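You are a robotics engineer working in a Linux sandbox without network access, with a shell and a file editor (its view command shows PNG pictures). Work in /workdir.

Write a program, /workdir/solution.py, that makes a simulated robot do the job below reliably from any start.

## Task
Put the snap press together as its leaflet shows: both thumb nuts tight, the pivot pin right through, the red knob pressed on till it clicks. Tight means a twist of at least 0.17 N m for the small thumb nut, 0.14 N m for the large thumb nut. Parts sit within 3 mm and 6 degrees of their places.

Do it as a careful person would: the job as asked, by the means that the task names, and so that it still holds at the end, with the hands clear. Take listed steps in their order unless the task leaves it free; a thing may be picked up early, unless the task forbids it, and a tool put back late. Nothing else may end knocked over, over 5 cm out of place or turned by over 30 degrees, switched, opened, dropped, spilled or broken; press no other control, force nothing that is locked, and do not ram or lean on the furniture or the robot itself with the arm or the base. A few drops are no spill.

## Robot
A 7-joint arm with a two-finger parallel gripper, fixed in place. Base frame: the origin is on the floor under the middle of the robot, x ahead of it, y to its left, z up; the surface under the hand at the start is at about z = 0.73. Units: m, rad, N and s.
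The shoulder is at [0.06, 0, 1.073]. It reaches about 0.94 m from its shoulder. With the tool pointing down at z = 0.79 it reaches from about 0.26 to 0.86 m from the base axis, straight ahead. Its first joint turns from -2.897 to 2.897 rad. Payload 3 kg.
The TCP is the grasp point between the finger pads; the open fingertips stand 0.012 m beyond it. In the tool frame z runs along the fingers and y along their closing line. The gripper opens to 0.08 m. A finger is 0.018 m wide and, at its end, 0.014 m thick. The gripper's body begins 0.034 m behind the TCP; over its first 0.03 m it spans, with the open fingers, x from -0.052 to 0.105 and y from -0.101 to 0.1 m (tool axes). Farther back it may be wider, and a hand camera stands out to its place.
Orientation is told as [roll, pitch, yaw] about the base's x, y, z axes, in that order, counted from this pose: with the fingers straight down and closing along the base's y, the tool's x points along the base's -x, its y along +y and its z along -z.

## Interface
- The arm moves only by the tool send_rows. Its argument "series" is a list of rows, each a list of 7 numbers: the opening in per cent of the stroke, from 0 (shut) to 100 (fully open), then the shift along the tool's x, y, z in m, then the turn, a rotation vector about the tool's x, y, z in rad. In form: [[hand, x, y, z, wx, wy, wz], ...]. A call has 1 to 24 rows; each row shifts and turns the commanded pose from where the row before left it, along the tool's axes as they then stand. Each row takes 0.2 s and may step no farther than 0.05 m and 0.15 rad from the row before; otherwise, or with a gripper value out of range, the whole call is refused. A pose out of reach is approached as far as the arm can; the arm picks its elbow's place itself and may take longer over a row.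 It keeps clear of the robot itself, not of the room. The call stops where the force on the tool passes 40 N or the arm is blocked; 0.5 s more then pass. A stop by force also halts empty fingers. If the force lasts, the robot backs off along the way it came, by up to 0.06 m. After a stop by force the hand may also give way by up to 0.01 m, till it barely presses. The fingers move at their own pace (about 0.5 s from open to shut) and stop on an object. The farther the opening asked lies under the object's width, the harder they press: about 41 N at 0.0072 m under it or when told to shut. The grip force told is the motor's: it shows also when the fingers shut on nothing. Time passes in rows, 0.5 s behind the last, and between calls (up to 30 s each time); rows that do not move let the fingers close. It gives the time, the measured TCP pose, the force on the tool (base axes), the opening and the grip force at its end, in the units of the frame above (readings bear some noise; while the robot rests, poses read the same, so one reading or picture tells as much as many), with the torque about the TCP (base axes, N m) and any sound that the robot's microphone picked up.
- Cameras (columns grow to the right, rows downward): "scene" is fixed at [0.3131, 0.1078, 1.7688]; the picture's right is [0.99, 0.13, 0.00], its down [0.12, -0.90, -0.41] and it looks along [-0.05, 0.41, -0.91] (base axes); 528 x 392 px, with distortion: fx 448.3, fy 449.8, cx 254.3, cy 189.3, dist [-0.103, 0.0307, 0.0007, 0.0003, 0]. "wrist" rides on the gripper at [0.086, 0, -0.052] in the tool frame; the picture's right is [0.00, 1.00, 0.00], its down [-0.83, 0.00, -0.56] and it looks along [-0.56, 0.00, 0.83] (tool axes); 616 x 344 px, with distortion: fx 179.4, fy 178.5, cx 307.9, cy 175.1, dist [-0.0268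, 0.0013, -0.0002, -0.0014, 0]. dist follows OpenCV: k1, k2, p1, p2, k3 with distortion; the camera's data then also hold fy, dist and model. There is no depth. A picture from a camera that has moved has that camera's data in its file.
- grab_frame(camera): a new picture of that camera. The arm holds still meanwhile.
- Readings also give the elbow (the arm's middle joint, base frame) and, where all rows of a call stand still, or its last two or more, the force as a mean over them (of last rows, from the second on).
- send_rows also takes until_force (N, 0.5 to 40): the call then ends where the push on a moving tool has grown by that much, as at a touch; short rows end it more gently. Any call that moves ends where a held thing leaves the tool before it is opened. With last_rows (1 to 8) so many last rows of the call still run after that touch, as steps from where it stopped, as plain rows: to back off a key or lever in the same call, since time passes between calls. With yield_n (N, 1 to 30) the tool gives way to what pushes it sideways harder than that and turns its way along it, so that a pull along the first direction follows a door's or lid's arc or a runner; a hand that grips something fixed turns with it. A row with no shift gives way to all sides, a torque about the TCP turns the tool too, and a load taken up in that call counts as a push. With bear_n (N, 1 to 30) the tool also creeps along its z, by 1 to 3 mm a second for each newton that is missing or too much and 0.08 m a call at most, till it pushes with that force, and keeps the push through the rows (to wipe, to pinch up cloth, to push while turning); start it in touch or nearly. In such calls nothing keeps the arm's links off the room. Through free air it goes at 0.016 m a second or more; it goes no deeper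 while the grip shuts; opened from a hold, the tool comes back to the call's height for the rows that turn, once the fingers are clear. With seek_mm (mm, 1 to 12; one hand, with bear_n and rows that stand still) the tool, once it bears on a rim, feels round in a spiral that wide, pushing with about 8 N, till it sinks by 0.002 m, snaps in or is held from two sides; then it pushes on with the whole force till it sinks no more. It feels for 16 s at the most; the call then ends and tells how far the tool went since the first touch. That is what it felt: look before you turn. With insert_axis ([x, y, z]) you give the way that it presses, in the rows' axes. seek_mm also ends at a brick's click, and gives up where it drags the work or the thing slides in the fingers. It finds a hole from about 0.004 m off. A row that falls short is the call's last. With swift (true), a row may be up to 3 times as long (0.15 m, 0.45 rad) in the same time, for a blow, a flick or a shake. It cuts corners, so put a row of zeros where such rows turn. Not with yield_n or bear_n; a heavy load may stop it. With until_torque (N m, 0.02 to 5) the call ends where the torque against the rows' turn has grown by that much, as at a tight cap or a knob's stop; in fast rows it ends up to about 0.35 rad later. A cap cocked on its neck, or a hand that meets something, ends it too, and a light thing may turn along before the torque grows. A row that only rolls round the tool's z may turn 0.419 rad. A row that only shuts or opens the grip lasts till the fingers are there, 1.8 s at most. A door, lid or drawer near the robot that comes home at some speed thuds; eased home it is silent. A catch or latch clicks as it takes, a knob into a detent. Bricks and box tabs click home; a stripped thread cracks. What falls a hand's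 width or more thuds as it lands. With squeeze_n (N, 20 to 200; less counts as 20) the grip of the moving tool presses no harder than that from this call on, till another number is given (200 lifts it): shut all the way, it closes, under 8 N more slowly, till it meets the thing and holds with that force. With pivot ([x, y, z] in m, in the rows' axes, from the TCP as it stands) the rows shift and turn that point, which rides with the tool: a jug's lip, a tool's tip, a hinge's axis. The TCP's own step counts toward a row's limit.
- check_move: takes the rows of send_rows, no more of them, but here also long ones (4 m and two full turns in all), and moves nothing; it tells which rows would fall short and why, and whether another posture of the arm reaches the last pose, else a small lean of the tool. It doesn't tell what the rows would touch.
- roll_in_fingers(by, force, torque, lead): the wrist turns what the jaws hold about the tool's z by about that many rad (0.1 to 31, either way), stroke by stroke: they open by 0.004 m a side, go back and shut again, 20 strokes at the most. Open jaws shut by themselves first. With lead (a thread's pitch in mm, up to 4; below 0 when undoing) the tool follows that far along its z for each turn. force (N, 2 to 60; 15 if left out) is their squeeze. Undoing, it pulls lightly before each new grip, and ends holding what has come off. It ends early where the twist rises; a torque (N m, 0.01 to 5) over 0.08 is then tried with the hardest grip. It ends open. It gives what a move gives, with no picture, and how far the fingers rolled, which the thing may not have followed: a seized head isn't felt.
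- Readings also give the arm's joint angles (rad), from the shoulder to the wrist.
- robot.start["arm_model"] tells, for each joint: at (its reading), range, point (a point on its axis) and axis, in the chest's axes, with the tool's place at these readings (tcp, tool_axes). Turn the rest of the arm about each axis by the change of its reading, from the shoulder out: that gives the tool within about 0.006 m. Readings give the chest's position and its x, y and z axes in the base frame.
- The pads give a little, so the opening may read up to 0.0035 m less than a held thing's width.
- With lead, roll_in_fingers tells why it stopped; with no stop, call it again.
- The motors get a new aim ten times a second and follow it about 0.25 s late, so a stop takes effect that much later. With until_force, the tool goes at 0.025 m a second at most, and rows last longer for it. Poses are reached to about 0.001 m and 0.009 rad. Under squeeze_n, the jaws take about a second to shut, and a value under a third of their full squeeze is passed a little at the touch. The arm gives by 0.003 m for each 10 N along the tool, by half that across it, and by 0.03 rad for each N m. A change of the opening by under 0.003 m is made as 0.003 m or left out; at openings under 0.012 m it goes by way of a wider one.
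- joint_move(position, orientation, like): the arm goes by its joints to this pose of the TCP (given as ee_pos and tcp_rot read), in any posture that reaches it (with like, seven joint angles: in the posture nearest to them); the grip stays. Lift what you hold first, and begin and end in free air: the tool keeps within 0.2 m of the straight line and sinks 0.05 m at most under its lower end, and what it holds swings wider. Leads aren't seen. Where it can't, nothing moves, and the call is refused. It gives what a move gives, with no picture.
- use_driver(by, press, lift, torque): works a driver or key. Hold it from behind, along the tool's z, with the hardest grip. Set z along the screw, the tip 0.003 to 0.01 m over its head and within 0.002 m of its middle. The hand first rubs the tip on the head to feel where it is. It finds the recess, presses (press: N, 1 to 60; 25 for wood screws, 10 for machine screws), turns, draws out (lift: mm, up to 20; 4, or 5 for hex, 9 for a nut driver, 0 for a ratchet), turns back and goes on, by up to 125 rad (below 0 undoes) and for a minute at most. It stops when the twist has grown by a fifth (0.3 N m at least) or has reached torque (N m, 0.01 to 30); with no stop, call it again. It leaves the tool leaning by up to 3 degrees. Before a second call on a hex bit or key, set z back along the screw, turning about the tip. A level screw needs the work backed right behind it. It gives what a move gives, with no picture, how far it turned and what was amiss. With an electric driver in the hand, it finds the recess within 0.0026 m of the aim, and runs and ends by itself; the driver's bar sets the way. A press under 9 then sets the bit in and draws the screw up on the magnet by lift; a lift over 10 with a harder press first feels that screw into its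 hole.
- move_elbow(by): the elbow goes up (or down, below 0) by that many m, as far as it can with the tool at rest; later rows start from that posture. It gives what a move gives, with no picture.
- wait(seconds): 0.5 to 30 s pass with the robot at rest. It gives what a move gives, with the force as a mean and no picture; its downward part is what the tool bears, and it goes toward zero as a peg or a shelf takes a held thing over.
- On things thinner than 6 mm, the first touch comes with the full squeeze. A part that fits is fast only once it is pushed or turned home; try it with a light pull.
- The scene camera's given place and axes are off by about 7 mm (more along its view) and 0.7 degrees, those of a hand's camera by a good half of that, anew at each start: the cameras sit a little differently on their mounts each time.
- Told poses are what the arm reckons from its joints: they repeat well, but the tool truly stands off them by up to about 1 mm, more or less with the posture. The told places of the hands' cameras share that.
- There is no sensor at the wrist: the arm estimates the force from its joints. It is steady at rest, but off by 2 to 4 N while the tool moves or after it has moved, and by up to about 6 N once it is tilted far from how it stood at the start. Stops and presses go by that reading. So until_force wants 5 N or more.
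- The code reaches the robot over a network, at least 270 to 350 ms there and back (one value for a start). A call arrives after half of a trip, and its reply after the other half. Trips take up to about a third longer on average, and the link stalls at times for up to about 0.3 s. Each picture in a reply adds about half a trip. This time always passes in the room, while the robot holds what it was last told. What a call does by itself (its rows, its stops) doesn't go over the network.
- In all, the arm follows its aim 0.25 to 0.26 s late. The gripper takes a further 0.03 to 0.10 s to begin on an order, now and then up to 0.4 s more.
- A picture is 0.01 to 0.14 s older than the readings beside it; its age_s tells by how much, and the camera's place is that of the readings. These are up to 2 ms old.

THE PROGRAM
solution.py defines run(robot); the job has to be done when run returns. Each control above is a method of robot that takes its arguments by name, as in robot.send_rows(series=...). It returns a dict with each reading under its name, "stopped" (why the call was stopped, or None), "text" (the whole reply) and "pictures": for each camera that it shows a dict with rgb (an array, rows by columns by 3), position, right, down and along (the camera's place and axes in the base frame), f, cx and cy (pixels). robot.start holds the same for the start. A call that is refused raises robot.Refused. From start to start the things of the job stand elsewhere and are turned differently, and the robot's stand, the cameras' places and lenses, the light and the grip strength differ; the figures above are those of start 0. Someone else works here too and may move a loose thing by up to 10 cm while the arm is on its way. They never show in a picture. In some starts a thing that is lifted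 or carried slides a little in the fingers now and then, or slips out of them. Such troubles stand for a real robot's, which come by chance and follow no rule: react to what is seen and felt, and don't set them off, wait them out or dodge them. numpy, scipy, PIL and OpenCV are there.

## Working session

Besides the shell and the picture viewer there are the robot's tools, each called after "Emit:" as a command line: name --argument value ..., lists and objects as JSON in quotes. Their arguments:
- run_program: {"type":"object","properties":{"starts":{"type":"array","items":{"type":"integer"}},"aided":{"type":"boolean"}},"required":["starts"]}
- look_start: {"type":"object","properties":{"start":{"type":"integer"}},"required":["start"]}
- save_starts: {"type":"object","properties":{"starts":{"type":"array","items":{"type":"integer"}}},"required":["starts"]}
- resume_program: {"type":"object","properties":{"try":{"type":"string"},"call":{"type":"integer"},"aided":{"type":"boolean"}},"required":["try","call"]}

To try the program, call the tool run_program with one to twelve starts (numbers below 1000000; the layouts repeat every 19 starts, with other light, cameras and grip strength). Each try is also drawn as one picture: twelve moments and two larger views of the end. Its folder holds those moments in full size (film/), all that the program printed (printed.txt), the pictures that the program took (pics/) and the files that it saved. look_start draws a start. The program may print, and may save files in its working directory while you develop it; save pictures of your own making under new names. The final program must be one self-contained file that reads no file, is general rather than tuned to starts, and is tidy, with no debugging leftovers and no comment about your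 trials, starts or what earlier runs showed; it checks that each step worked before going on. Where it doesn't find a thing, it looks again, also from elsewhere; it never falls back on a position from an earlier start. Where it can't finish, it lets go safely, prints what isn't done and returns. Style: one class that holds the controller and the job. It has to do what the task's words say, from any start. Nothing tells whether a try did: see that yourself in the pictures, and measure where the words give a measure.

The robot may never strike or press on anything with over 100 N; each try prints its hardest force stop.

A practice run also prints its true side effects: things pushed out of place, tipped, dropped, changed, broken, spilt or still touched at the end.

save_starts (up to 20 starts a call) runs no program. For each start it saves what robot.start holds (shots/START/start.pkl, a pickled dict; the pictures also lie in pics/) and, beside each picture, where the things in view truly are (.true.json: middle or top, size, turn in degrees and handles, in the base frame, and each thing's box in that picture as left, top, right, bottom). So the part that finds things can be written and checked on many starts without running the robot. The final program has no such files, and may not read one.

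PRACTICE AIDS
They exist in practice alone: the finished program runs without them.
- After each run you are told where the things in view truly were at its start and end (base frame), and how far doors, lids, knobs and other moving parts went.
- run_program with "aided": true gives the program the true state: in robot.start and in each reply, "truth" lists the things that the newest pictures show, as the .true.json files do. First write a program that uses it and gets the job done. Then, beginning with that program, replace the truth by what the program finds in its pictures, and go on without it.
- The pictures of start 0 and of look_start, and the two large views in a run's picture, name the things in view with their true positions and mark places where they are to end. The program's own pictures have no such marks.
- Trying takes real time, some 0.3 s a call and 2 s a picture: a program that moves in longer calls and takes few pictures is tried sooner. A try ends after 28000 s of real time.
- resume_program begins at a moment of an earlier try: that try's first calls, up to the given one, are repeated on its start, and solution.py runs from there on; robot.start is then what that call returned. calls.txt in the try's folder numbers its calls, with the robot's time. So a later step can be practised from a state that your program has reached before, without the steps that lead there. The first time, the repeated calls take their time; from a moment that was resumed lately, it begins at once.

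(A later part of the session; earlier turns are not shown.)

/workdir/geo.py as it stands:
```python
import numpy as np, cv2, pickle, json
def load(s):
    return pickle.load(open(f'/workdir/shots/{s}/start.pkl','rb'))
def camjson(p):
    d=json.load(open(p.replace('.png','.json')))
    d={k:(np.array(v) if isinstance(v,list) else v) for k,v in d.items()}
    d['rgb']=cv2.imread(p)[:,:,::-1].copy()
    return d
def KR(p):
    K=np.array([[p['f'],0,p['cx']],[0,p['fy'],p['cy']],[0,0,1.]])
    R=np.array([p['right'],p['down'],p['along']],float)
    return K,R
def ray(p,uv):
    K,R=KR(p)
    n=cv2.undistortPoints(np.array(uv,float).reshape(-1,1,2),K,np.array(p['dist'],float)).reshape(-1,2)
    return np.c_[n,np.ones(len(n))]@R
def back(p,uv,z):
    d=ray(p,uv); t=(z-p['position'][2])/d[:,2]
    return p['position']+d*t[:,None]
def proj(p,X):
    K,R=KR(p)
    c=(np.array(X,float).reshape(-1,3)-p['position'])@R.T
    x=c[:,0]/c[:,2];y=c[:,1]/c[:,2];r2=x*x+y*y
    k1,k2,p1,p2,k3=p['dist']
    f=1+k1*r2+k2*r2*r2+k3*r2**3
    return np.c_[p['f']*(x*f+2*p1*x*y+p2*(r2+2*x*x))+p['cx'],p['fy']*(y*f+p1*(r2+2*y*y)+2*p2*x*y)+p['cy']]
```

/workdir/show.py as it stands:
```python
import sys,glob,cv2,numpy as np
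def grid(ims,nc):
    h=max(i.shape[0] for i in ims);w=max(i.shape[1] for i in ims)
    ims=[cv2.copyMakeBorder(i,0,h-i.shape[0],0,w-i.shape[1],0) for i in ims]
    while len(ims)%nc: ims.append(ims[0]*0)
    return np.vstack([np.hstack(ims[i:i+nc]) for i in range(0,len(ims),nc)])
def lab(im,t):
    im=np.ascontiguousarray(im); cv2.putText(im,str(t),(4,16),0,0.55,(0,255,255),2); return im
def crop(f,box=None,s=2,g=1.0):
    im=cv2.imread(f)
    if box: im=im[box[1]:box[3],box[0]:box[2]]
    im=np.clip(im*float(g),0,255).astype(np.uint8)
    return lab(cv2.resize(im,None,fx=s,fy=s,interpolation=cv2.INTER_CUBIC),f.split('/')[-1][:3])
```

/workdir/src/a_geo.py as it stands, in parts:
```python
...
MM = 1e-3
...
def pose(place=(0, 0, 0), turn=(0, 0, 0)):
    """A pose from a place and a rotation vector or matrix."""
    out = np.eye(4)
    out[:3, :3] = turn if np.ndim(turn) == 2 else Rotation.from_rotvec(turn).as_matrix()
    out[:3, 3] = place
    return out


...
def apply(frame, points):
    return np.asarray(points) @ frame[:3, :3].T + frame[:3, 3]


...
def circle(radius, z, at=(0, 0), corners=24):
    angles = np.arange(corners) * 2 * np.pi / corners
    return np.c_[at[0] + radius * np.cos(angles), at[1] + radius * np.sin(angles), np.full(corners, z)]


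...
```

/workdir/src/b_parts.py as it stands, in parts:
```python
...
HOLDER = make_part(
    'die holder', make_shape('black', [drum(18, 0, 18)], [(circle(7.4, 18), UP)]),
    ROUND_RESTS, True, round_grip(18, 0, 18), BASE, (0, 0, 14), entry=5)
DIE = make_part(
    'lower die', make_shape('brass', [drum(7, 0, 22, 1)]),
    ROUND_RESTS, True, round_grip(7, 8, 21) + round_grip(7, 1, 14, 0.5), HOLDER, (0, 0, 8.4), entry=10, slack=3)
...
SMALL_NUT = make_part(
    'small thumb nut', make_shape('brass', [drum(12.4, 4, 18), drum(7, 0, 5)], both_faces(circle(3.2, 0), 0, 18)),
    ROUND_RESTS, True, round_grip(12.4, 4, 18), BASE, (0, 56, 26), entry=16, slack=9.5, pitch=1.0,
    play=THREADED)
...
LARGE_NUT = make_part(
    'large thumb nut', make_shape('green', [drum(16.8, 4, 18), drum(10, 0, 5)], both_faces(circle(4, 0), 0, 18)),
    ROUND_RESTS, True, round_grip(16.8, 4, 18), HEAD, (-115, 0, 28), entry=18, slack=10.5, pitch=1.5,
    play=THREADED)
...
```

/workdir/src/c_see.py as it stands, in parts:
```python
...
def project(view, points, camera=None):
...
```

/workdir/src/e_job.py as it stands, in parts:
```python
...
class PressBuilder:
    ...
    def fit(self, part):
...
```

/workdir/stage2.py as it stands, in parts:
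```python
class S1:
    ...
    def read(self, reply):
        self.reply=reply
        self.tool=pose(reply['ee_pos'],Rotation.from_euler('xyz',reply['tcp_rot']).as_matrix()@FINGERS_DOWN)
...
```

```bash
cd /workdir && sed -n 330,640p src/e_job.py
```

```text
        spots = apply(self.place_of(BASE), box(np.arange(-0.24, 0.3, 0.02), np.arange(-0.32, -0.13, 0.02), [0]))
        spots[:, 2] = self.ground
        space = cKDTree(thinned(obstacles * [1, 1, 0], 0.005)).query(spots * [1, 1, 0])[0]
        return spots[np.argmin(0.3 * abs(length((spots - SHOULDER)[:, :2]) - 0.56) - np.minimum(space, 0.13))]

    def parking(self, part, *without):
        """The best way to set the part down elsewhere; its cost includes the way on, by two more stops at the most."""
        obstacles = self.obstacles(part, *without)
        room, spot = self.room(obstacles), self.free_spot(obstacles)
        stops = [station(part, resting(part, rest, spot, yaw), room) for rest in part.rests[:3]
                 for yaw in (YAWS[:1] if part.round and abs(rest[2, 2]) > 0.99 else YAWS)]
        end = station(part, self.seat_of(part), room)
        onward = [min(carry(part, stop, end).cost, rolling(part, stop.frame, room).cost,
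                      36 - 4 * stop.frame[2, :3] @ end.frame[2, :3]) for stop in stops]
        for _ in range(2):
            onward = [min(cost, PARKING + best_stop(part, stop, stops, onward).cost) for stop, cost in zip(stops, onward)]
        return best_stop(part, station(part, self.place_of(part), room), stops, onward)

    def grasp(self, part, route, leeway=0.004):
        self.opening = route.width + GAP
        self.travel(shifted(self.place_of(part) @ route.hold, 0.04 * UP))
        views = [self.look()]
        grasp = self.track(part, views) @ route.hold
        self.glide(shifted(grasp, 0.025 * UP))
        if self.advance(grasp, 0.004, 7) > 0.0035:
            raise self.lose(part, grasp[:3, 3], 'has something in the way of the fingers')
        views.append(self.look())
        grasp = self.track(part, views) @ route.hold
        if length(grasp[:3, 3] - self.tool[:3, 3]) > 0.001:
            self.advance(grasp, 0.002, 7)
        off_centre = (invert(self.tool) @ grasp)[:3, 3] * [1, 0, 1]
        self.set_fingers(0)
        if abs(self.width - route.width) > leeway:
            raise self.lose(part, grasp[:3, 3], 'is not gripped as meant')
        self.held, self.held_width, self.in_hand = part, self.width, pose(off_centre) @ invert(route.hold)
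        self.origin = self.things.pop(part.name)[1]

    def pick(self, part, route, leeway=0.004):
        self.grasp(part, route, leeway)
        self.nudge(0.03 * UP)

    def let_go(self):
        part, self.held = self.held, None
        self.note(part, self.tool @ self.in_hand)
        self.set_fingers(self.held_width + GAP)
        self.nudge(0.035 * UP)

    def set_down(self, goal):
        """Sets the held part down, by touch."""
        self.travel(shifted(goal @ invert(self.in_hand), 0.03 * UP))
        self.measure_hold(self.look())
        if self.advance(shifted(goal @ invert(self.in_hand), 0.006 * UP), 0.004, 7) < 0.002:
            self.advance(goal @ invert(self.in_hand), 0.001, 6, OVERTRAVEL)
        self.let_go()

    def park(self, part, route):
        self.pick(part, route)
        self.set_down(on_ground(part, route.goal, self.ground))
        self.note(part, toppled(part, self.place_of(part), self.ground))

    def roll_over(self, part, route):
        self.grasp(part, route)
        self.follow([shifted(frame @ invert(self.in_hand), 0.0005 * UP) for frame in rolling_over(part, self.origin)])
        self.let_go()
        self.note(part, toppled(part, self.place_of(part), self.ground))

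    def fetch(self, part):
        """Takes a part that no proper hold can get at into the open, where it has to be looked at anew."""
        frame, obstacles = self.place_of(part), self.obstacles(part)
        rough, room, spot = roughly_held(part, frame), self.room(obstacles), self.free_spot(obstacles)
        stops = [station(rough, resting(part, frame, spot, yaw), room) for yaw in YAWS]
        route = best_stop(rough, station(rough, frame, room), stops, np.zeros(len(stops)), 1)
        if route.cost >= OUT_OF_REACH:
            raise self.lose(part, apply(frame, part.middle), 'lies where the hand cannot get at it')
        self.pick(part, route, route.width - 0.003)
        self.set_down(route.goal)
        self.lose(part, spot, 'has been fetched')
        self.find(part)

    def make_room(self, part):
        """Sets the part aside if it isn't flat on the bench, or if the parts before it would shut it in."""
        frame, obstacles = self.place_of(part), self.obstacles(part)
        before = [apply(self.seat_of(other), other.skin) for other in LEAFLET_ORDER[:LEAFLET_ORDER.index(part)]]
        now, later = ((part.costs + station(part, frame, self.room(np.vstack([obstacles, *more]))).costs).min()
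                      for more in ([], before))
        settled = at_rest(part, frame, self.ground) or part is PIN and at_rest(part, frame, self.ground + IN_STAND)
        if later > now + PARKING or not (settled or self.is_due(part)):
            route = self.parking(part)
            if route.cost < OUT_OF_REACH:
                self.park(part, route)

    def prepare(self, part):
        """The way to the seat, after changing whatever hinders it much: a neighbour's place, or the part's own lie."""
        for _ in range(6):
            route, frame = self.plan(part), self.place_of(part)
            if route.cost < PARKING + 1:
                return route
            roll = rolling(part, frame, self.room(self.obstacles(part)))
            if roll.cost < min(route.cost, 10):
                self.roll_over(part, roll)
                continue
            ends = np.array([frame[:3, 3], self.seat_of(part)[:3, 3]])
            near = [other for other in self.loose() if other is not part
                    and length(ends - self.place_of(other)[:3, 3]).min() < 0.13 + other.radius]
            options = [(self.parking(part).cost, part)]
            options += [(min(self.plan(part, other).cost, self.parking(part, other).cost + PARKING) + 0.5, other) for other in near]
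            cost, other = min(options, key=first)
            if route.cost < min(cost + PARKING, OUT_OF_REACH):
                return route
            aside = self.parking(other)
            if max(cost, aside.cost) < OUT_OF_REACH:
                self.park(other, aside)
            else:
                self.fetch(part)
        raise RuntimeError(f'there is no way to bring the {part.name} to its seat')

    # ------------------------------------------------------------ the steps

    def insert(self, part, route):
        """Brings the held part to its seat, feeling for the way in where it catches."""
        seat = self.seat_of(part)
        spin, out = invert(seat) @ route.goal, seat[:3, :3] @ part.out
        self.travel(shifted(route.goal @ invert(self.in_hand), out * (part.entry + 0.025) + part.hover * UP))
        for _ in range(3):
            self.glide(shifted(self.aim(part, spin), out * (part.entry + 0.006)))
            home = self.aim(part, spin)
            self.glide(shifted(home, out * (part.entry + 0.003)))
            left = self.advance(home, 0.002, 8, OVERTRAVEL)
            if left > part.slack:
                left = (self.tool - self.aim(part, spin))[:3, 3] @ out
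            if left > part.slack:
                self.follow([self.command] * 3, bear_n=12, seek_mm=3, insert_axis=(-out @ self.tool[:3, :3]).tolist())
                left = (self.tool - self.aim(part, spin))[:3, 3] @ out
                left += self.advance(shifted(self.command, -out * MM), 0.002, 10, max(left, 0) + OVERTRAVEL) - MM
            if MM - OVERTRAVEL < left < part.slack:
                return
            self.nudge(out * (part.entry + 0.02 - left), 0.005)
        raise RuntimeError(f'the {part.name} does not go home')

    def press_on(self):
        """Presses the held knob harder and harder till it clicks."""
        start = self.force[2]
        for _ in range(12):
            if self.clicked or self.force[2] - start > 26:
                break
            self.nudge(-0.002 * UP, 0.001)
        self.follow(between(self.command, self.tool, 0.002))
        if not self.clicked:
            self.nudge((KNOB.entry + 0.01) * UP, 0.005)
            raise RuntimeError(f'the {KNOB.name} does not click')

    def check_ends(self, part):
        """Looks closely at a seated part whose ends are easily mistaken, and sees that its top is up."""
        frame, peered = self.place_of(part), peered_at(part)
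        poses = station(peered, frame, self.room(self.obstacles(part)))
        self.opening = STROKE
        self.travel(poses.tools[np.argmin(poses.costs + peered.costs)])
        view = self.look()
        frame, _ = fit_pose([view], part, frame, STANDING, self.others(part))
        if not top_is_up(view, part, frame):
            self.note(part, frame @ flat(0, 0, part.skin[:, 2].max()) @ pose(turn=(np.pi, 0, 0)))
            raise RuntimeError(f'the {part.name} is upside down')

    def fit(self, part):
        if not self.is_seated(part) or part is KNOB and not self.clicked:
            route = self.prepare(part)
            self.pick(part, route)
            self.clicked = False
            self.insert(part, route)
            if part is LEVER:
                self.follow([shifted(self.tool, 0.0005 * self.seat_of(part)[:3, 0])])
                self.advance(shifted(self.command, -part.hover * UP), 0.001, 5, 0.001)
            if part is KNOB:
                self.press_on()
            self.let_go()
            if self.inspect(part)[0] > part.slack + 0.002:
                raise self.lose(part, self.seat_of(part)[:3, 3], 'stands out of its seat')
        if part.mark and part.name in self.strayed:
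            self.check_ends(part)
        self.fitted.append(part.name)

    def push_through(self, pin):
        """Pushes the pin on with the shut fingers till its head is felt to meet the fork."""
        seat = self.seat_of(pin)
        home = tool_pose(apply(seat, BEHIND_PIN) + 0.004 * UP, turn_of(self.place_of(BASE))[2] + np.pi / 2)
        self.opening = 0
        self.travel(shifted(home, -0.016 * seat[:3, 2]))
        left = self.advance(home, 0.001, 10, 0.004)
        self.nudge(-0.008 * seat[:3, 2])
        self.nudge(0.035 * UP)
        if abs(left) > 0.002:
            raise RuntimeError(f'the {pin.name} is not right through')
        self.fastened.append(pin.name)

    def rolled(self, by, rate):
        count = int(abs(by) / rate) + 1
        return [self.command @ flat(0, 0, 0, by * (i + 1) / count) for i in range(count)]

    def reach_round(self, nut, height, gap, error):
        """Brings the open fingers round the nut, their tips so high over its seat; gives how far they can roll."""
        self.opening = nut.widths[0] + gap
        place = apply(self.seat_of(nut), (height + FINGERTIP) * UP)
        start, sweep = widest_stroke(place, self.opening, self.room(self.obstacles(nut)))
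        self.travel(shifted(start, error + 0.012 * UP))
        self.advance(shifted(start, error), 0.003, 7)
        return sweep

    def run_down(self, nut, height, angle, error):
        """Turns the nut by the angle in quick strokes with a light grip."""
        sweep = self.reach_round(nut, height, GAP, error)
        forth = [self.command] + self.rolled(sweep, 0.4)
        poses = forth + forth[-1:] * 2 + forth[::-1] + forth[:1] * 2
        openings = [nut.widths[0] - 0.004] * (len(forth) + 2) + [self.opening] * (len(forth) + 2)
        count = int(angle / sweep) + 1
        self.follow(poses * count, openings * count)

    def resists(self, sweep, torque, strokes):
        """Makes slow strokes with the full grip, so many at the most; tells whether the torque stopped two of them."""
        start, opening, stops = self.command, self.opening, 0
        for _ in range(strokes):
            self.set_fingers(0)
            stopped = self.follow(self.rolled(min(sweep, 0.7), 0.04), until_torque=torque)
            stops += 'torque' in (stopped or '')
            self.set_fingers(opening)
            self.glide(start)
            if stops == 2:
                return True
        return False

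    def wrench(self, nut, error):
        """Draws a nut that is snug well over the tight twist, or as far as the pads hold; tells whether it did."""
        sweep = self.reach_round(nut, NUT_HEIGHT / 2, GAP / 2, error)
        return self.resists(sweep, SNUG, 6) and (self.resists(sweep, TIGHT, 6) or self.resists(sweep, SNUG, 5))

    def tighten(self, nut):
        for _ in range(10):
            proud, error = self.inspect(nut)
            feed = np.clip(proud + 0.0005, 0.0005, 0.002)
            self.run_down(nut, NUT_HEIGHT + max(proud - feed, 0) - 0.0036, 2 * np.pi * feed / nut.pitch, error)
            tight = proud < feed and self.wrench(nut, error)
            self.nudge(0.035 * UP)
            if tight and self.inspect(nut)[0] < 0.001:
                self.fastened.append(nut.name)
                return
        raise RuntimeError(f'the {nut.name} does not get tight')

    # ------------------------------------------------------------ the whole job

    def undone(self):
        """The (method, part) steps that are still to do, in the leaflet's order."""
        steps = []
        for part in LEAFLET_ORDER:
            if part.name not in self.fitted:
                steps.append((self.fit, part))
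            if (part.pitch or part is PIN) and part.name not in self.fastened:
                steps.append((self.tighten if part.pitch else self.push_through, part))
        return steps

    def work(self):
        if BASE.name not in self.things:
            self.survey()
        while missing := [part for part in SEARCH_ORDER if part.name not in self.things]:
            self.find(missing[0])
        for part in self.loose():
            self.make_room(part)
        for step, part in self.undone():
            step(part)

    def recover(self):
        """Frees the hand after a setback, and checks that the part fitted last has not been knocked off."""
        if self.held:
            self.set_down(self.origin)
        else:
            self.set_fingers(max(self.width, 0.02) + GAP if self.opening < self.width else self.opening)
            self.nudge(0.05 * UP)
        for part in (SPRING, LEVER):
            if self.fitted[-1] == part.name:
                self.look_from(tool_pose(apply(self.seat_of(part), part.middle) + 0.05 * UP, turn_of(self.place_of(BASE))[2] + np.pi / 2))
                self.inspect(part)

    def withdraw(self):
        """Lets go of anything held, low down, and takes the hand clear of the press."""
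        if self.held:
            self.advance(shifted(self.command, -0.3 * UP), 0.004, 6)
            self.let_go()
        self.nudge(UP * max(self.ground + 0.3 - self.command[2, 3], 0.001))

    def build(self):
        for attempt in range(SETBACKS):
            try:
                if attempt:
                    self.recover()
                self.work()
                break
            except (RuntimeError, self.robot.Refused) as setback:
                print(f'Setback: {setback}')
                self.shunned.append(self.tool)
        self.withdraw()
        undone = [f'{step.__name__} the {part.name}'.replace('_', ' ') for step, part in self.undone()]
        print(f'Not done: {", ".join(undone)}.' if undone else 'The press is put together.')


def run(robot):
    PressBuilder(robot).build()
```

```bash
cd /workdir && cat tail.py mk.py dev.py x1.py x5.py ed.py t20.py t15.py t17.py t21.py; ls runs | tail -40
```

```text
# ================================================================ development only
import os, pickle, time, functools
np.set_printoptions(precision=2, suppress=True, linewidth=170)
LOG = open('log.txt', 'w'); TILES = []; ME = [None]; NCALL = [0]
ALL = {p.name: p for p in (BASE, LEAFLET, STAND, *LEAFLET_ORDER)}
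def log(*a): print(*a, file=LOG, flush=True)
def fmt(M): return f'{(M[:3,3]*1000).round(2)}{np.degrees(turn_of(M)).round(1)}'
def inp(M):
    me = ME[0]
    return fmt(invert(me.place_of(BASE)) @ M) if me and 'base' in me.things else fmt(M)
def tile(view, items, text, size=300):
    px = np.vstack([project(view, apply(F, S.edges[:, :3])) for S, F in items[:1]])
    if not len(px): return
    lo = np.maximum(px.min(0) - 14, 0).astype(int); hi = np.minimum(px.max(0) + 14, view.image.shape[1::-1]).astype(int)
    im = np.clip(view.image[lo[1]:hi[1], lo[0]:hi[0], ::-1] * 1.3, 0, 255).astype(np.uint8)
    if im.size == 0: return
    k = size / max(im.shape[:2]); im = cv2.resize(im, None, fx=k, fy=k, interpolation=cv2.INTER_CUBIC)
    for p in outline(view, *items[0], items[1:])[1]:
        q = (p - lo + .5) * k - .5; cv2.circle(im, (int(q[0] * 8), int(q[1] * 8)), 5, (255, 0, 255), -1, cv2.LINE_AA, 3)
    out = np.zeros((size, size, 3), np.uint8); out[:min(size, im.shape[0]), :min(size, im.shape[1])] = im[:size, :size]
    cv2.putText(out, text, (2, 12), 0, 0.42, (0, 255, 255), 1); os.makedirs('tiles', exist_ok=True)
    TILES.append(0); cv2.imwrite(f'tile_{NCALL[0]:04d}_{len(TILES):03d}.jpg', out)
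_fit_pose, _search, _colour_fit, _fit_edges = fit_pose, search, colour_fit, fit_edges; QUIET = [0]
def fit_pose(views, part, frame, spreads, known=(), *a, **k):
    F, s = _fit_pose(views, part, frame, spreads, known, *a, **k)
    if not QUIET[0]:
        T = ME[0].tool[:3, :3]; d = (apply(F, part.middle) - apply(frame, part.middle)) @ T * 1000
        r = np.degrees(turn_of(F @ invert(frame)) @ T)
        log(f'    fit {part.name} s={s:.2f} d(tool)={d} r={r.round(1)} -> {inp(F)}')
        tile(views[-1], [(part, F), *known], f'{NCALL[0]} {part.name} {s:.2f}')
    return F, s
_refit = refit
def refit(view, part, frame, spreads, shifts, known, axes):
    QUIET[0] += 1; t = time.process_time()
    s0 = _fit_pose([view], part, frame, spreads, known, (2, 1.5, 1.5), axes)[1]
    F, s = _refit(view, part, frame, spreads, shifts, known, axes); QUIET[0] -= 1
    d = (apply(F, part.middle) - apply(frame, part.middle)) @ axes * 1000; r = np.degrees(turn_of(F @ invert(frame)) @ axes)
    log(f'    refit {part.name} s={s:.2f}' + (f' MOVED from {s0:.2f}' if s != s0 else '') + f' d={d} r={r.round(1)} -> {inp(F)} {time.process_time()-t:.1f}s')
    tile(view, [(part, F), *known], f'{NCALL[0]} {part.name} {s:.2f}')
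    return F, s
def fit_edges(views, part, place, spreads, *a, **k):
    v, s = _fit_edges(views, part, place, spreads, *a, **k)
    if len(spreads) == 3: log(f'    register {s:.2f}', (-v @ ME[0].place_of(BASE)[:3, :3] * 1000).round(1))
    if len(spreads) > 6: log(f'    bundle {s:.2f}', (v * 1000).round(1))
    return v, s
def colour_fit(*a):
    c = _colour_fit(*a)
    if not QUIET[0]: log(f'    colour {c:.2f}')
    return c
TRUTH = {}
def versus(part, F):
    t = TRUTH.get(part.name)
    if t is None or F is None: return ''
    return f" TRUE off={(apply(F, part.middle) - t['centre']) * 1000} tilt {np.degrees(np.arccos(np.clip(F[2, 2], -1, 1))):.0f}/{t['tilt']} at {apply(invert(ME[0].place_of(BASE)), t['centre']) * 1000 if 'base' in ME[0].things else ''}"
def quietly(f):
    def g(views, part, *a):
        QUIET[0] += 1; t = time.process_time()
        try: m, F = f(views, part, *a)
        finally: QUIET[0] -= 1
        log(f'    {f.__name__} {part.name} {m:.2f} {inp(F) if F is not None else None} {time.process_time()-t:.1f}s{versus(part, F)}'); return m, F
    return g
search, rummage = quietly(search), quietly(rummage)
class Spy:
    def __init__(s, robot): s.robot = robot; s.start = robot.start; s.Refused = robot.Refused
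    def __getattr__(s, name):
        def call(**k):
            NCALL[0] += 1
            try: r = getattr(s.robot, name)(**k)
            except Exception as e: log('  REFUSED', name, str(e)[:300]); raise
            tr = r.get('truth') or []
            TRUTH.update({t['name']: t for t in (tr['things'] if isinstance(tr, dict) else tr)})
            if name == 'grab_frame':
                p = r['pictures'][k['camera']]
                pickle.dump((state(ME[0], True), {a: b for a, b in p.items() if a != 'rgb'}, r.get('truth')), open(f'look_{NCALL[0]:04d}.pkl', 'wb'))
                return r
            o = {a: b for a, b in k.items() if a != 'series'}
            if 'ee_pos' in r and name != 'wait':
                T = pose(r['ee_pos'], Rotation.from_euler('xyz', r['tcp_rot']).as_matrix() @ FINGERS_DOWN)
                me = ME[0]; P = invert(me.place_of(BASE)) if me and 'base' in me.things else np.eye(4)
                odd = [l for l in r['text'].split('\n') if l.split(':')[0] not in ('mean force',"joints allow a turn about the tool's z of",'time_s','ee_pos','tcp_rot','contact_force','torque','width','finger_force','joint angles','elbow','chest position','chest axes')]
                log(f"  #{NCALL[0]} t{r['time_s']:.0f} {name if name != 'send_rows' else len(k['series'])} {o or ''} p={apply(P, T[:3,3])*1000} F={(P[:3,:3] @ r['contact_force']).round(1)} Tz={r['torque'][2]:.2f} w={r['width']*1000:.1f}/{r['finger_force']:.0f} {(r['stopped'] or '').split('; the commanded pose now')[0].replace('the force on the tool changed by as much as was asked','TOUCH')} {' '.join(l for l in odd if l != r['stopped'] and l != 'stopped: %s' % r['stopped'])[:400]}")
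            return r
        return call
def state(me, small=False):
    d = {k: v for k, v in vars(me).items() if k != 'robot' and not (small and k == 'clutter')}
    d['things'] = {n: f for n, (p, f) in me.things.items()}; d['held'] = me.held and me.held.name
    return d
def save(me, label):
    pickle.dump((NCALL[0], state(me)), open(f'state_{NCALL[0]:04d}.pkl', 'wb')); log(f'== {label} state {NCALL[0]}')
def restore(me, blob):
    NCALL[0], d = pickle.loads(blob); vars(me).update(d)
    me.things = {n: (ALL[n], f) for n, f in d['things'].items()}; me.held = d['held'] and ALL[d['held']]
def wrap(name):
    f = getattr(PressBuilder, name)
    @functools.wraps(f)
    def g(me, *a, **k):
        t = time.process_time(); label = name + ' ' + ' '.join(getattr(x, 'name', '') for x in a)
        if name in SAVED: save(me, label)
        try: r = f(me, *a, **k)
        except RuntimeError as e: log(' !!', label, e); raise
        if name == 'track': log(f'    track {a[0].name}{versus(a[0], r)}')
        if name == 'inspect': log(f'    seat {a[0].name}{versus(a[0], me.place_of(a[0]))}')
        if name in ('advance', 'inspect'): log(f'    {name} -> {1000*(r if name == "advance" else r[0]):.1f}')
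        if hasattr(r, 'hold'):
            l = np.degrees(length(tool_angles(r.goal @ r.hold)[0])); h = np.degrees(tool_angles(invert(me.place_of(BASE)) @ r.goal @ r.hold)[1]) - 90
            log(f' {label}: cost {r.cost:.2f} w{r.width*1000:.0f} hold {r.hold[:3,3]*1000} goal {inp(r.goal)} lean {l:.0f} heading {h:.0f} ({time.process_time()-t:.1f}s)')
        return r
    setattr(PressBuilder, name, g)
SAVED = 'tighten', 'fit', 'find', 'press_on', 'push_through', 'recover', 'park', 'roll_over'
for _n in SAVED + ('plan', 'parking', 'advance', 'inspect', 'work', 'track'):
    if hasattr(PressBuilder, _n): wrap(_n)
def begin(robot):
    me = ME[0] = PressBuilder.__new__(PressBuilder)
    if BLOB: me.robot = Spy(robot); restore(me, BLOB); ('ee_pos' in robot.start) and me.take_in(robot.start); vars(me).setdefault('command', me.tool); vars(me).setdefault('shunned', [])
    else: me.__init__(Spy(robot))
    return me
import sys,glob
# mk.py experiment.py [state.pkl]   |   mk.py final
s=''.join(open(f).read() for f in sorted(glob.glob('/workdir/src/*.py')))
if sys.argv[1]!='final':
    s+=open('/workdir/tail.py').read()+'BLOB = %r\n'%(open(sys.argv[2],'rb').read() if len(sys.argv)>2 else None)+open(sys.argv[1]).read()
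open('/workdir/solution.py','w').write(s);compile(s,'s','exec')
import os
os.environ['OMP_NUM_THREADS']=os.environ['OPENBLAS_NUM_THREADS']='1'
import sys,glob,json,pickle,time
for f in sorted(glob.glob('/workdir/src/*.py')): exec(compile(open(f).read(),f,'exec'))
from show import grid,lab,crop
from geo import camjson
np.set_printoptions(precision=2,suppress=True,linewidth=170)
NAMES={'holder':'die holder','die':'lower die','guide':'hem guide','small':'small thumb nut','head':'press head','large':'large thumb nut','spring':'return spring','ram':'press ram','lever':'press lever','pin':'pivot pin','knob':'palm knob'}
def truth(s): return {t['name']:t for t in json.load(open(f'/workdir/shots/{s%19}/pics/000_scene.true.json'))['things']}
def draw(view,items,scale=3,box=None,pad=25,gain=1.0,size=None):
    if box is None:
        px=np.vstack([project(view,apply(F,np.vstack(S.corners))) for S,F in items[:1]])
        box=(*np.maximum(px.min(0)-pad,0).astype(int),*np.minimum(px.max(0)+pad,view.image.shape[1::-1]).astype(int))
    im=np.clip(view.image[box[1]:box[3],box[0]:box[2],::-1]*gain,0,255).astype(np.uint8)
    if im.size==0: return np.zeros((10,10,3),np.uint8)
    if size: scale=size/max(im.shape[:2])
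    im=cv2.resize(im,None,fx=scale,fy=scale,interpolation=cv2.INTER_CUBIC)
    for S,F in items:
        for p in outline(view,S,F,[it for it in items if it[1] is not F])[1]:
            q=(p-box[:2]+.5)*scale-.5
            cv2.circle(im,(int(q[0]*8),int(q[1]*8)),6,(255,0,255),-1,cv2.LINE_AA,3)
    return im

PARTS=dict(head=HEAD,guide=GUIDE,large=LARGE_NUT,knob=KNOB,lever=LEVER,holder=HOLDER,pin=PIN,small=SMALL_NUT,die=DIE,ram=RAM,spring=SPRING)
def load_survey(s,run='008'):
    T,out=pickle.load(open(f'/workdir/runs/{run}_start{s}/survey.pkl','rb'))
    views=[make_view(p) for p,_,_ in out];M=invert(out[0][1])@views[0].camera
    for v,(p,tool,w) in zip(views,out): v.blockers=hand_shapes(tool,w);v.tool=tool
    def place(x): return T@pose(x[:3],x[3:6]),[v.tool@M@pose(x[6:9],x[9:]) for v in views]
    x,sup=fit_edges(views,BASE,place,[.02,.02,.01,.003,.003,.1]+[.004]*3+[.01]*3,reaches=(14,10,8,6,4,3,2,1.5,1.5))
    return place(x)[0],views
ALL={p.name:p for p in (BASE,LEAFLET,STAND,*LEAFLET_ORDER)}
def fmt(M): return f'{(M[:3,3]*1000).round(2)}{np.degrees(turn_of(M)).round(1)}'
def state(run,n):
    st=pickle.load(open(f'/workdir/runs/{run}/state_{n:04d}.pkl','rb'))[1];st['things']={k:(ALL[k],f) for k,f in st['things'].items()};return SimpleNamespace(**st)
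def look(run,n):
    """the state and the view at the grab_frame call n"""
    st,j,tr=pickle.load(open(f'/workdir/runs/{run}/look_{n:04d}.pkl','rb'));st['things']={k:(ALL[k],f) for k,f in st['things'].items()}
    st['held']=st['held'] and ALL[st['held']];me=PressBuilder.__new__(PressBuilder);vars(me).update(st);me.truth=tr;me.clutter=np.zeros((0,3))
    for f in glob.glob(f'/workdir/runs/{run}/pics/*.json'):
        if 'true' in f: continue
        q=json.load(open(f))
        if np.allclose(q['position'],j['position'],atol=1e-6) and q.get('age_s')==j.get('age_s'): break
    else: raise KeyError(n)
    j['rgb']=cv2.imread(f[:-4]+'png')[...,::-1].copy();v=make_view(j);v.file=f[:-4]+'png'
    if 'wrist' in f: v.tool=me.tool;v.camera=me.tool@me.mount;v.blockers=hand_shapes(me.tool,me.width)
    return me,v
def run(robot):
    me = begin(robot)
    try: me.build()
    finally: save(me, 'end')
SETBACKS = 30
def run(robot):
    me = begin(robot)
    rng = np.random.default_rng(int(robot.start['pictures']['wrist']['rgb'].sum()) if robot.start.get('pictures') else 0)
    drops = {p.name for p in LEAFLET_ORDER} - set(DONE)
    plain = PressBuilder.follow
    def follow(self, poses, openings=None, **options):
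        if self.held and self.held.name in drops and len(poses) > 7 and not options:
            drops.remove(self.held.name)
            k = int(rng.integers(1, min(len(poses) - 4, 17)))
            log(f'== DROP {self.held.name} from {inp(poses[k + 1])}')
            return plain(self, poses[:k + 3] + [poses[k + 2]] * 4, [0] * k + [self.held_width + 0.012] * 4 + [0] * 3)
        return plain(self, poses, openings, **options)
    PressBuilder.follow = follow
    def tighten(self, nut):
        proud, error = self.inspect(nut)
        self.run_down(nut, NUT_HEIGHT + max(proud - 0.002, 0) - 0.0036, 8, error); self.nudge(0.035 * UP); self.inspect(nut)
        self.fastened.append(nut.name)
    PressBuilder.tighten = tighten
    try: me.build()
    finally: save(me, 'end')
DONE = []
def sub(path, a, b):
    path='/workdir/src/'+path; s=open(path).read(); assert s.count(a)==1, (path,s.count(a),a); open(path,'w').write(s.replace(a,b))
def block(path, start, end, new):
    """replace from the line that starts with `start` up to (not including) the one that starts with `end`"""
    path='/workdir/src/'+path; s=open(path).read(); i=s.index(start); j=s.index(end,i+1) if end else len(s); open(path,'w').write(s[:i]+new+s[j:])
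exec(open('/workdir/dev.py').read())
D=pickle.load(open('faces.pkl','rb'))
for part in (SMALL_NUT,LARGE_NUT):
    for lo,hi in ((0,.125),(.125,.17),(.17,.25)):
        print(part.name[:9],hi,end=' ')
        for flip in (0,1):
            xs=[]
            for o in D:
                if o['name']==part.name and o['flip']==flip and lo<o['dist']<=hi:
                    F=o['F'];G=F@pose((0,0,0.022),(np.pi,0,0))
                    s=[fit_pose([o['view']],part,H,(.001,.001,.002,.002,.002,.002),[],(2,1.5,1.5))[1] for H in (F,G)]
                    xs.append(s[0]-s[1])
            if xs: print('|',len(xs),(np.percentile(xs,[0,10,50,90,100])*100).round(0).astype(int),end='')
        print()
exec(open('dev.py').read())
# can the planner bring each part to its seat from each stable rest?
run=sys.argv[1]
import re
L=open(f'runs/{run}/log.txt').read()
ns=sorted(int(f[-8:-4]) for f in glob.glob(f'runs/{run}/look_*.pkl'))
rng=np.random.default_rng(1)
for part in ([PARTS[k] for k in sys.argv[2:]] or LEAFLET_ORDER):
    k=int(re.findall(rf'== fit {part.name} state (\d+)',L)[0])
    me,_=look(run,[n for n in ns if n>k][0]);me.shunned=[]
    rests=list(part.rests[1:])
    if part is PIN: rests=part.rests
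    for rest in rests:
        spot=me.free_spots(me.obstacles(part))[40];F=resting(part,rest,spot,rng.uniform(0,6.28));me.note(part,F);out=[];t=time.time()
        def lean(F,r): return round(np.degrees(length(tool_angles(F@r.hold)[0])))
        def park(p,r):
            g=toppled(p,on_ground(p,r.goal,me.ground),me.ground)
            out.append(f'park {p.name[:9]} {r.cost:.1f} ({lean(me.place_of(p),r)},{lean(r.goal,r)}) tip{np.degrees(length(turn_of(invert(g)@r.goal))):.0f} z{g[2,2]:.1f}');me.note(p,g)
        def roll(p,r):
            out.append(f'roll {r.cost:.1f} ({lean(me.place_of(p),r)},{lean(r.goal,r)})');me.note(p,toppled(p,r.goal,me.ground))
        me.park,me.roll_over=park,roll
        try: r=me.prepare(part);out.append(f'direct {r.cost:.1f} ({lean(me.place_of(part),r)},{lean(r.goal,r)})')
        except RuntimeError as e: out.append(str(e))
        print(part.name,(-rest[2,:3]).round(1),'; '.join(out),f'{time.time()-t:.0f}s',flush=True)
exec(open('/workdir/dev.py').read())
import re
def case(a):
    r,pat=a.split(':');r='021_start'+r if len(r)<3 else r
    L=open(f'runs/{r}/log.txt').read().split('\n');i=next(i for i,l in enumerate(L) if re.search(pat,l) and l.startswith(' !!'))
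    name=next(p for p in ALL if p in L[i])
    k=[int(l.split()[-1]) for l in L[:i] if l.startswith('== ') and 'state' in l][-1];st=state(r,k);P=st.things['base'][1]
    l=max([l for l in L[:i] if re.search(f'(search|rummage) {name}',l)][-2:],key=lambda l:float(re.search(r' (\d\.\d\d) ',l).group(1)))
    p,w=[np.array(x.split(),float) for x in re.findall(r'\[(.*?)\]',l)[:2]];F=P@pose(p/1000,np.radians(w))
    me=PressBuilder.__new__(PressBuilder);vars(me).update(vars(st));me.note(ALL[name],F)
    return r,k,ALL[name],F,me,l
if __name__=='__main__':
  ims=[]
  for a in sys.argv[1:]:
    r,k,part,F,me,l=case(a)
    ns=[n for n in sorted(int(f[-8:-4]) for f in glob.glob(f'runs/{r}/look_*.pkl')) if n<=k][-3:]
    print(r,k,re.sub(' +',' ',l))
    for n in ns[:2]:
        me,v=look(r,n);ims.append(draw(v,[(part,F)],pad=45,size=300,gain=1.2))
  cv2.imwrite('v/a.png',grid(ims,4))
exec(open('/workdir/t17.py').read().split("if __name__")[0])
import cProfile,pstats,resource
print({tuple(np.round(np.add(s['chest position'],s['arm_model']['point'][1]),3)) for s in (pickle.load(open(f,'rb')) for f in glob.glob('shots/*/start.pkl'))})
print(len(HAND_POINTS),len(FINGER_POINTS),{p.name:len(p.holds) for p in LEAFLET_ORDER},resource.getrusage(0).ru_maxrss/1e3)
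r,k,part,F,me,l=case('8:nut lies');me.shunned=[]
print(len(me.obstacles()))
pr=cProfile.Profile();pr.enable();me.parking(RAM);me.parking(HEAD);me.plan(SPRING);pr.disable()
pstats.Stats(pr).sort_stats('tottime').print_stats(7);print(resource.getrusage(0).ru_maxrss/1e3)
009_start1
009_start12
010_start1
011_start12
012_start12
012_start5
013_start5
014_start5
015_start0
015_start1
015_start12
015_start5
016_start1
016_start12
016_start9
017_start19
017_start20
017_start21
017_start22
017_start23
017_start24
017_start25
017_start26
017_start27
017_start28
018_start24
019_start24
020_start24
021_start0
021_start1
021_start10
021_start11
021_start2
021_start3
021_start4
021_start5
021_start6
021_start7
021_start8
021_start9
```

```bash
cd /workdir && cat t18.py t19.py dr.py lg.py sm.py; python3 - <<'E'
import pickle,sys
exec(open('/workdir/dev.py').read())
D=pickle.load(open('faces.pkl','rb'))
from collections import Counter
print(D[0].keys());print(Counter((o['name'],o['flip']) for o in D))
E
```

```text
exec(open('/workdir/dev.py').read())
# collect views of round parts (standing or lying) with truth
R={HOLDER.name:18,DIE.name:7,SMALL_NUT.name:12.4,LARGE_NUT.name:16.8}
out=[]
for d in sorted(glob.glob('runs/021_start*')):
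    r=d[5:];ns=sorted(int(f[-8:-4]) for f in glob.glob(f'{d}/look_*.pkl'))
    js={}
    for f in glob.glob(f'{d}/pics/*wrist.json'):
        q=json.load(open(f));js[(tuple(np.round(q['position'],5)),q.get('age_s'))]=f[:-4]+'png'
    count={}
    for n in ns[10:]:
        st,j,tr=pickle.load(open(f'{d}/look_{n:04d}.pkl','rb'))
        for t in tr or []:
            if t['name'] in R and st['held']!=t['name'] and (t['tilt']<3 or t['tilt']>174):
                key=(t['name'],t['tilt']>90,tuple(np.round(t['centre'],2)))
                c=np.array(t['centre']);dist=length(c-j['position'])
                f=js.get((tuple(np.round(j['position'],5)),j.get('age_s')))
                if dist>0.25 or count.get(key,0)>=7 or not f: continue
                j['rgb']=cv2.imread(f)[...,::-1].copy();v=make_view(j);v.camera=st['tool']@st['mount'];v.blockers=hand_shapes(st['tool'],st['width'])
                part=ALL[t['name']];F=pose(c,(np.pi*(t['tilt']>90),0,0))@pose(-part.middle)
                known=[(ALL[k],f) for k,f in st['things'].items() if k!=t['name'] and length(f[:3,3]-c)>0.02]
                if part is HOLDER and any(u['name']==DIE.name and length(np.subtract(u['centre'],c))<0.03 for u in tr): continue
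                top=c+UP*part.middle[2]
                if in_sight(v,top+circle(R[t['name']],0)*MM,known).mean()<1: continue
                F,s=fit_pose([v],part,F,(.002,.002,.0003,.001,.001,.1),known)
                if s<0.35: continue
                count[key]=count.get(key,0)+1
                px=project(v,top).astype(int);lo=np.maximum(px-60,0);v.image=v.image[lo[1]:px[1]+60,lo[0]:px[0]+60].copy();v.tints=v.tints[lo[1]:px[1]+60,lo[0]:px[0]+60].copy();v.centre=v.centre-lo;v.blockers=[]
                out.append(dict(run=r,n=n,name=t['name'],flip=t['tilt']>90,F=F,dist=dist,view=v,s=s))
pickle.dump(out,open('faces.pkl','wb'))
exec(open('/workdir/dev.py').read())
# neck size of the nuts from upside-down / lying views
def views_of(r,name,cond,maxd=0.2):
    d='runs/'+r;out=[]
    for n in sorted(int(f[-8:-4]) for f in glob.glob(f'{d}/look_*.pkl'))[10:]:
        st,j,tr=pickle.load(open(f'{d}/look_{n:04d}.pkl','rb'))
        for t in tr or []:
            if t['name']==name and st['held']!=name and cond(t['tilt']) and length(np.array(t['centre'])-j['position'])<maxd: out.append((n,t,st['things'].get(name)))
    return out
ims=[]
for r,part,R,r0 in (('021_start8',SMALL_NUT,12.4,8),('021_start6',LARGE_NUT,16.8,10)):
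    vs=[x for x in views_of(r,part.name,lambda t:t>60,0.16) if x[2] is not None]
    print([(n,t['tilt'],round(F[2,2],1)) for n,t,F in vs])
    for n,t,F in vs[-6:]:
        me,v=look(r,n);ims.append(draw(v,[(part,F)],pad=8,size=200,gain=1.4));ims.append(draw(v,[],box=(*np.maximum(project(v,apply(F,np.vstack(part.corners))).min(0)-8,0).astype(int),*(project(v,apply(F,np.vstack(part.corners))).max(0)+8).astype(int)),size=200,gain=1.4))
cv2.imwrite('v/a.png',grid(ims,6))
import sys,re,glob
# drops: where from, what was found
for d in sorted(glob.glob(f'/workdir/runs/{sys.argv[1]}*'),key=lambda d:int(d.split('start')[1])):
    L=open(d+'/log.txt').read().split('\n');out=[]
    for i,l in enumerate(L):
        if 'slipped' in l and 'work' not in l:
            name=re.search(r'the (.*) slipped',l).group(1)
            z=re.search(r'p=\[(.*?)\]',[m for m in L[i-3:i] if 'p=[' in m][-1]).group(1).split()[2]
            s=next((m for m in L[i:] if re.search(f'(search|rummage) {name}.*TRUE',m)),'')
            t=re.search(r'/(\d+) at \[(.*)\]',s)
            out.append(f"{name.split()[-1] if 'nut' not in name else name.split()[0]}:h{float(z):.0f}>t{t.group(1) if t else '?'}")
    print(d.split('start')[1],' '.join(out))
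import sys,re
# lg.py run from to [regex]
d=sys.argv[1];a,b=int(sys.argv[2]),int(sys.argv[3]);pat=sys.argv[4] if len(sys.argv)>4 else '.'
n=0
for l in open(f'/workdir/runs/{d}/log.txt'):
    m=re.match(r'  #(\d+)',l)
    if m: n=int(m.group(1))
    if a<=n<=b and re.search(pat,l):
        l=re.sub(r'\s+',' ',l.strip()).replace('[ ','[').replace(' ]',']').replace("'",'').replace('. ',' ').replace('.]',']').replace('roll_in_fingers','ROLL').replace('until_force','uf')
        l=re.sub(r'(\d\.\d\d)\d+',r'\1',l)
        print(l[:330])
import sys,re,glob
# summary of each step: time, inspect values
for d in sorted(glob.glob(f'/workdir/runs/{sys.argv[1]}*')):
    print('---',d.split('/')[-1]);cur=None;out=[];t=0
    for l in open(d+'/log.txt'):
        m=re.match(r'  #\d+ t(\d+)',l)
        if m: t=int(m.group(1))
        if l.startswith('=='):
            w=l.split();out.append([f"{w[1]} {' '.join(w[2:-2])} #{w[-1]} t{t}:"])
        elif out:
            if 'inspect ->' in l: out[-1].append('i'+l.split()[-1]+f'({sup},{col})')
            elif 'advance ->' in l: out[-1].append('a'+l.split()[-1])
            elif 'seek_mm' in l: out[-1].append('SEEK')
            elif 'until_torque' in l: out[-1].append('T' if 'torque grew' in l else 't')
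            elif l.startswith(' !!') and 'work' not in l: out[-1].append('!!')
            elif l.startswith(' parking'): pass
            elif l.startswith(' plan'): cost=l.split('cost ')[1].split()[0]
            m=re.search(r'fit .* s=([\d.]+)',l)
            if m: sup=m.group(1)[1:]
            if 'MOVED' in l: out[-1].append('M'+re.sub(r'\s+',',',re.search(r'd=\[\s*(.*?)\s*\]',l).group(1)))
            if 'colour' in l: col=l.split()[-1].replace('0.','.')
    for o in out:
        s=' '.join(o)
        if re.search(sys.argv[2] if len(sys.argv)>2 else '.',s): print(s[:420])
dict_keys(['run', 'n', 'name', 'flip', 'F', 'dist', 'view', 's'])
Counter({('die holder', False): 113, ('small thumb nut', False): 94, ('large thumb nut', False): 89, ('lower die', False): 75, ('lower die', True): 60, ('small thumb nut', True): 23, ('die holder', True): 22, ('large thumb nut', True): 2})
```

```bash
cd /workdir && cat > t22.py <<'E'
exec(open('/workdir/dev.py').read())
D=pickle.load(open(sys.argv[1] if len(sys.argv)>1 else 'faces.pkl','rb'))
def profile(view,part,frame,lo,hi):
    top=part.skin[:,2].max()/MM
    pts=np.array([circle(r,top) for r in np.linspace(lo,hi,16)])*MM
    return map_coordinates(view.tints[...,2],project(view,apply(frame,pts)).transpose(2,0,1)[::-1],order=1,mode='nearest')
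def bend(P):
    x=np.linspace(0,1,len(P));fit=np.polynomial.polynomial.polyfit(x,P,1);R=P-(fit[0]+x[:,None]*fit[1]);return np.ptp(R,axis=0)
def rng_(P): return np.ptp(P,axis=0)
def valley(P): return (np.minimum(np.maximum.accumulate(P),np.maximum.accumulate(P[::-1])[::-1])-P).max(0)
for part,lo,hi in ((HOLDER,3,12),(SMALL_NUT,5,10),(LARGE_NUT,6,13),(DIE,1,5.5),(DIE,2,6)):
  for f in (bend,rng_,valley):
    for a,b in ((0,.125),(.125,.17)):
        print(part.name[:9],lo,hi,f.__name__,b,end=' ')
        for flip in (0,1):
            xs=[np.percentile(f(profile(o['view'],part,o['F']@(pose((0,0,part.skin[:,2].max()),(np.pi,0,0)) if flip else np.eye(4)),lo,hi)),80) for o in D if o['name']==part.name and o['flip']==flip and a<o['dist']<=b]
            print('|',len(xs),(np.percentile(xs,[0,10,50,90,100])*100).round(0).astype(int) if xs else '',end='')
        print()
E
python3 t22.py
```

```text
die holde 3 12 bend 0.125 | 27 [ 13  78 116 129 145]| 5 [ 4  4  6 14 18]
die holde 3 12 bend 0.17 | 30 [ 82  90 101 110 118]| 5 [4 5 7 8 8]
die holde 3 12 rng_ 0.125 | 27 [ 23 148 189 228 239]| 5 [ 7  7  8 37 51]
die holde 3 12 rng_ 0.17 | 30 [148 161 182 217 238]| 5 [ 7  7 10 15 15]
die holde 3 12 valley 0.125 | 27 [ 1  6 22 39 90]| 5 [2 2 2 5 6]
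die holde 3 12 valley 0.17 | 30 [ 9 12 19 31 65]| 5 [3 4 5 6 6]
small thu 5 10 bend 0.125 | 6 [2 2 3 8 9]| 2 [31 34 45 56 59]
small thu 5 10 bend 0.17 | 26 [1 2 3 5 8]| 6 [19 22 36 43 45]
small thu 5 10 rng_ 0.125 | 6 [ 4  4  7 10 12]| 2 [59 63 78 93 97]
small thu 5 10 rng_ 0.17 | 26 [ 2  3  5  8 11]| 6 [ 31  35  77 117 117]
small thu 5 10 valley 0.125 | 6 [1 1 2 5 6]| 2 [ 2  3  6 10 10]
small thu 5 10 valley 0.17 | 26 [0 0 1 2 3]| 6 [ 1  1  4  9 12]
large thu 6 13 bend 0.125 | 7 [1 1 5 8 8]| 2 [16 18 27 36 38]
large thu 6 13 bend 0.17 | 22 [1 3 4 5 6]| 0 
large thu 6 13 rng_ 0.125 | 7 [ 1  2 11 12 13]| 2 [36 40 53 67 70]
large thu 6 13 rng_ 0.17 | 22 [ 1  3  7 12 16]| 0 
large thu 6 13 valley 0.125 | 7 [1 1 1 3 4]| 2 [1 2 5 8 9]
large thu 6 13 valley 0.17 | 22 [0 1 2 3 4]| 0 
lower die 1 5.5 bend 0.125 | 16 [11 15 20 35 50]| 20 [ 6  6 10 14 15]
lower die 1 5.5 bend 0.17 | 21 [ 7  9 13 26 38]| 24 [ 5  5  7 12 13]
lower die 1 5.5 rng_ 0.125 | 16 [15 17 32 41 47]| 20 [ 9  9 13 17 24]
lower die 1 5.5 rng_ 0.17 | 21 [11 14 21 39 61]| 24 [ 6  6 10 18 20]
lower die 1 5.5 valley 0.125 | 16 [ 1  5 11 30 45]| 20 [1 1 2 4 5]
lower die 1 5.5 valley 0.17 | 21 [ 1  3  7 15 26]| 24 [0 0 1 3 4]
lower die 2 6 bend 0.125 | 16 [15 15 21 42 46]| 20 [11 14 24 35 46]
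lower die 2 6 bend 0.17 | 21 [ 8  9 16 32 60]| 24 [ 6  7 12 19 32]
lower die 2 6 rng_ 0.125 | 16 [18 22 34 44 50]| 20 [14 19 32 43 56]
lower die 2 6 rng_ 0.17 | 21 [15 16 23 49 62]| 24 [10 11 17 28 43]
lower die 2 6 valley 0.125 | 16 [ 3  6 12 32 42]| 20 [0 1 2 4 4]
lower die 2 6 valley 0.17 | 21 [ 1  4 10 22 45]| 24 [0 0 1 3 5]
```

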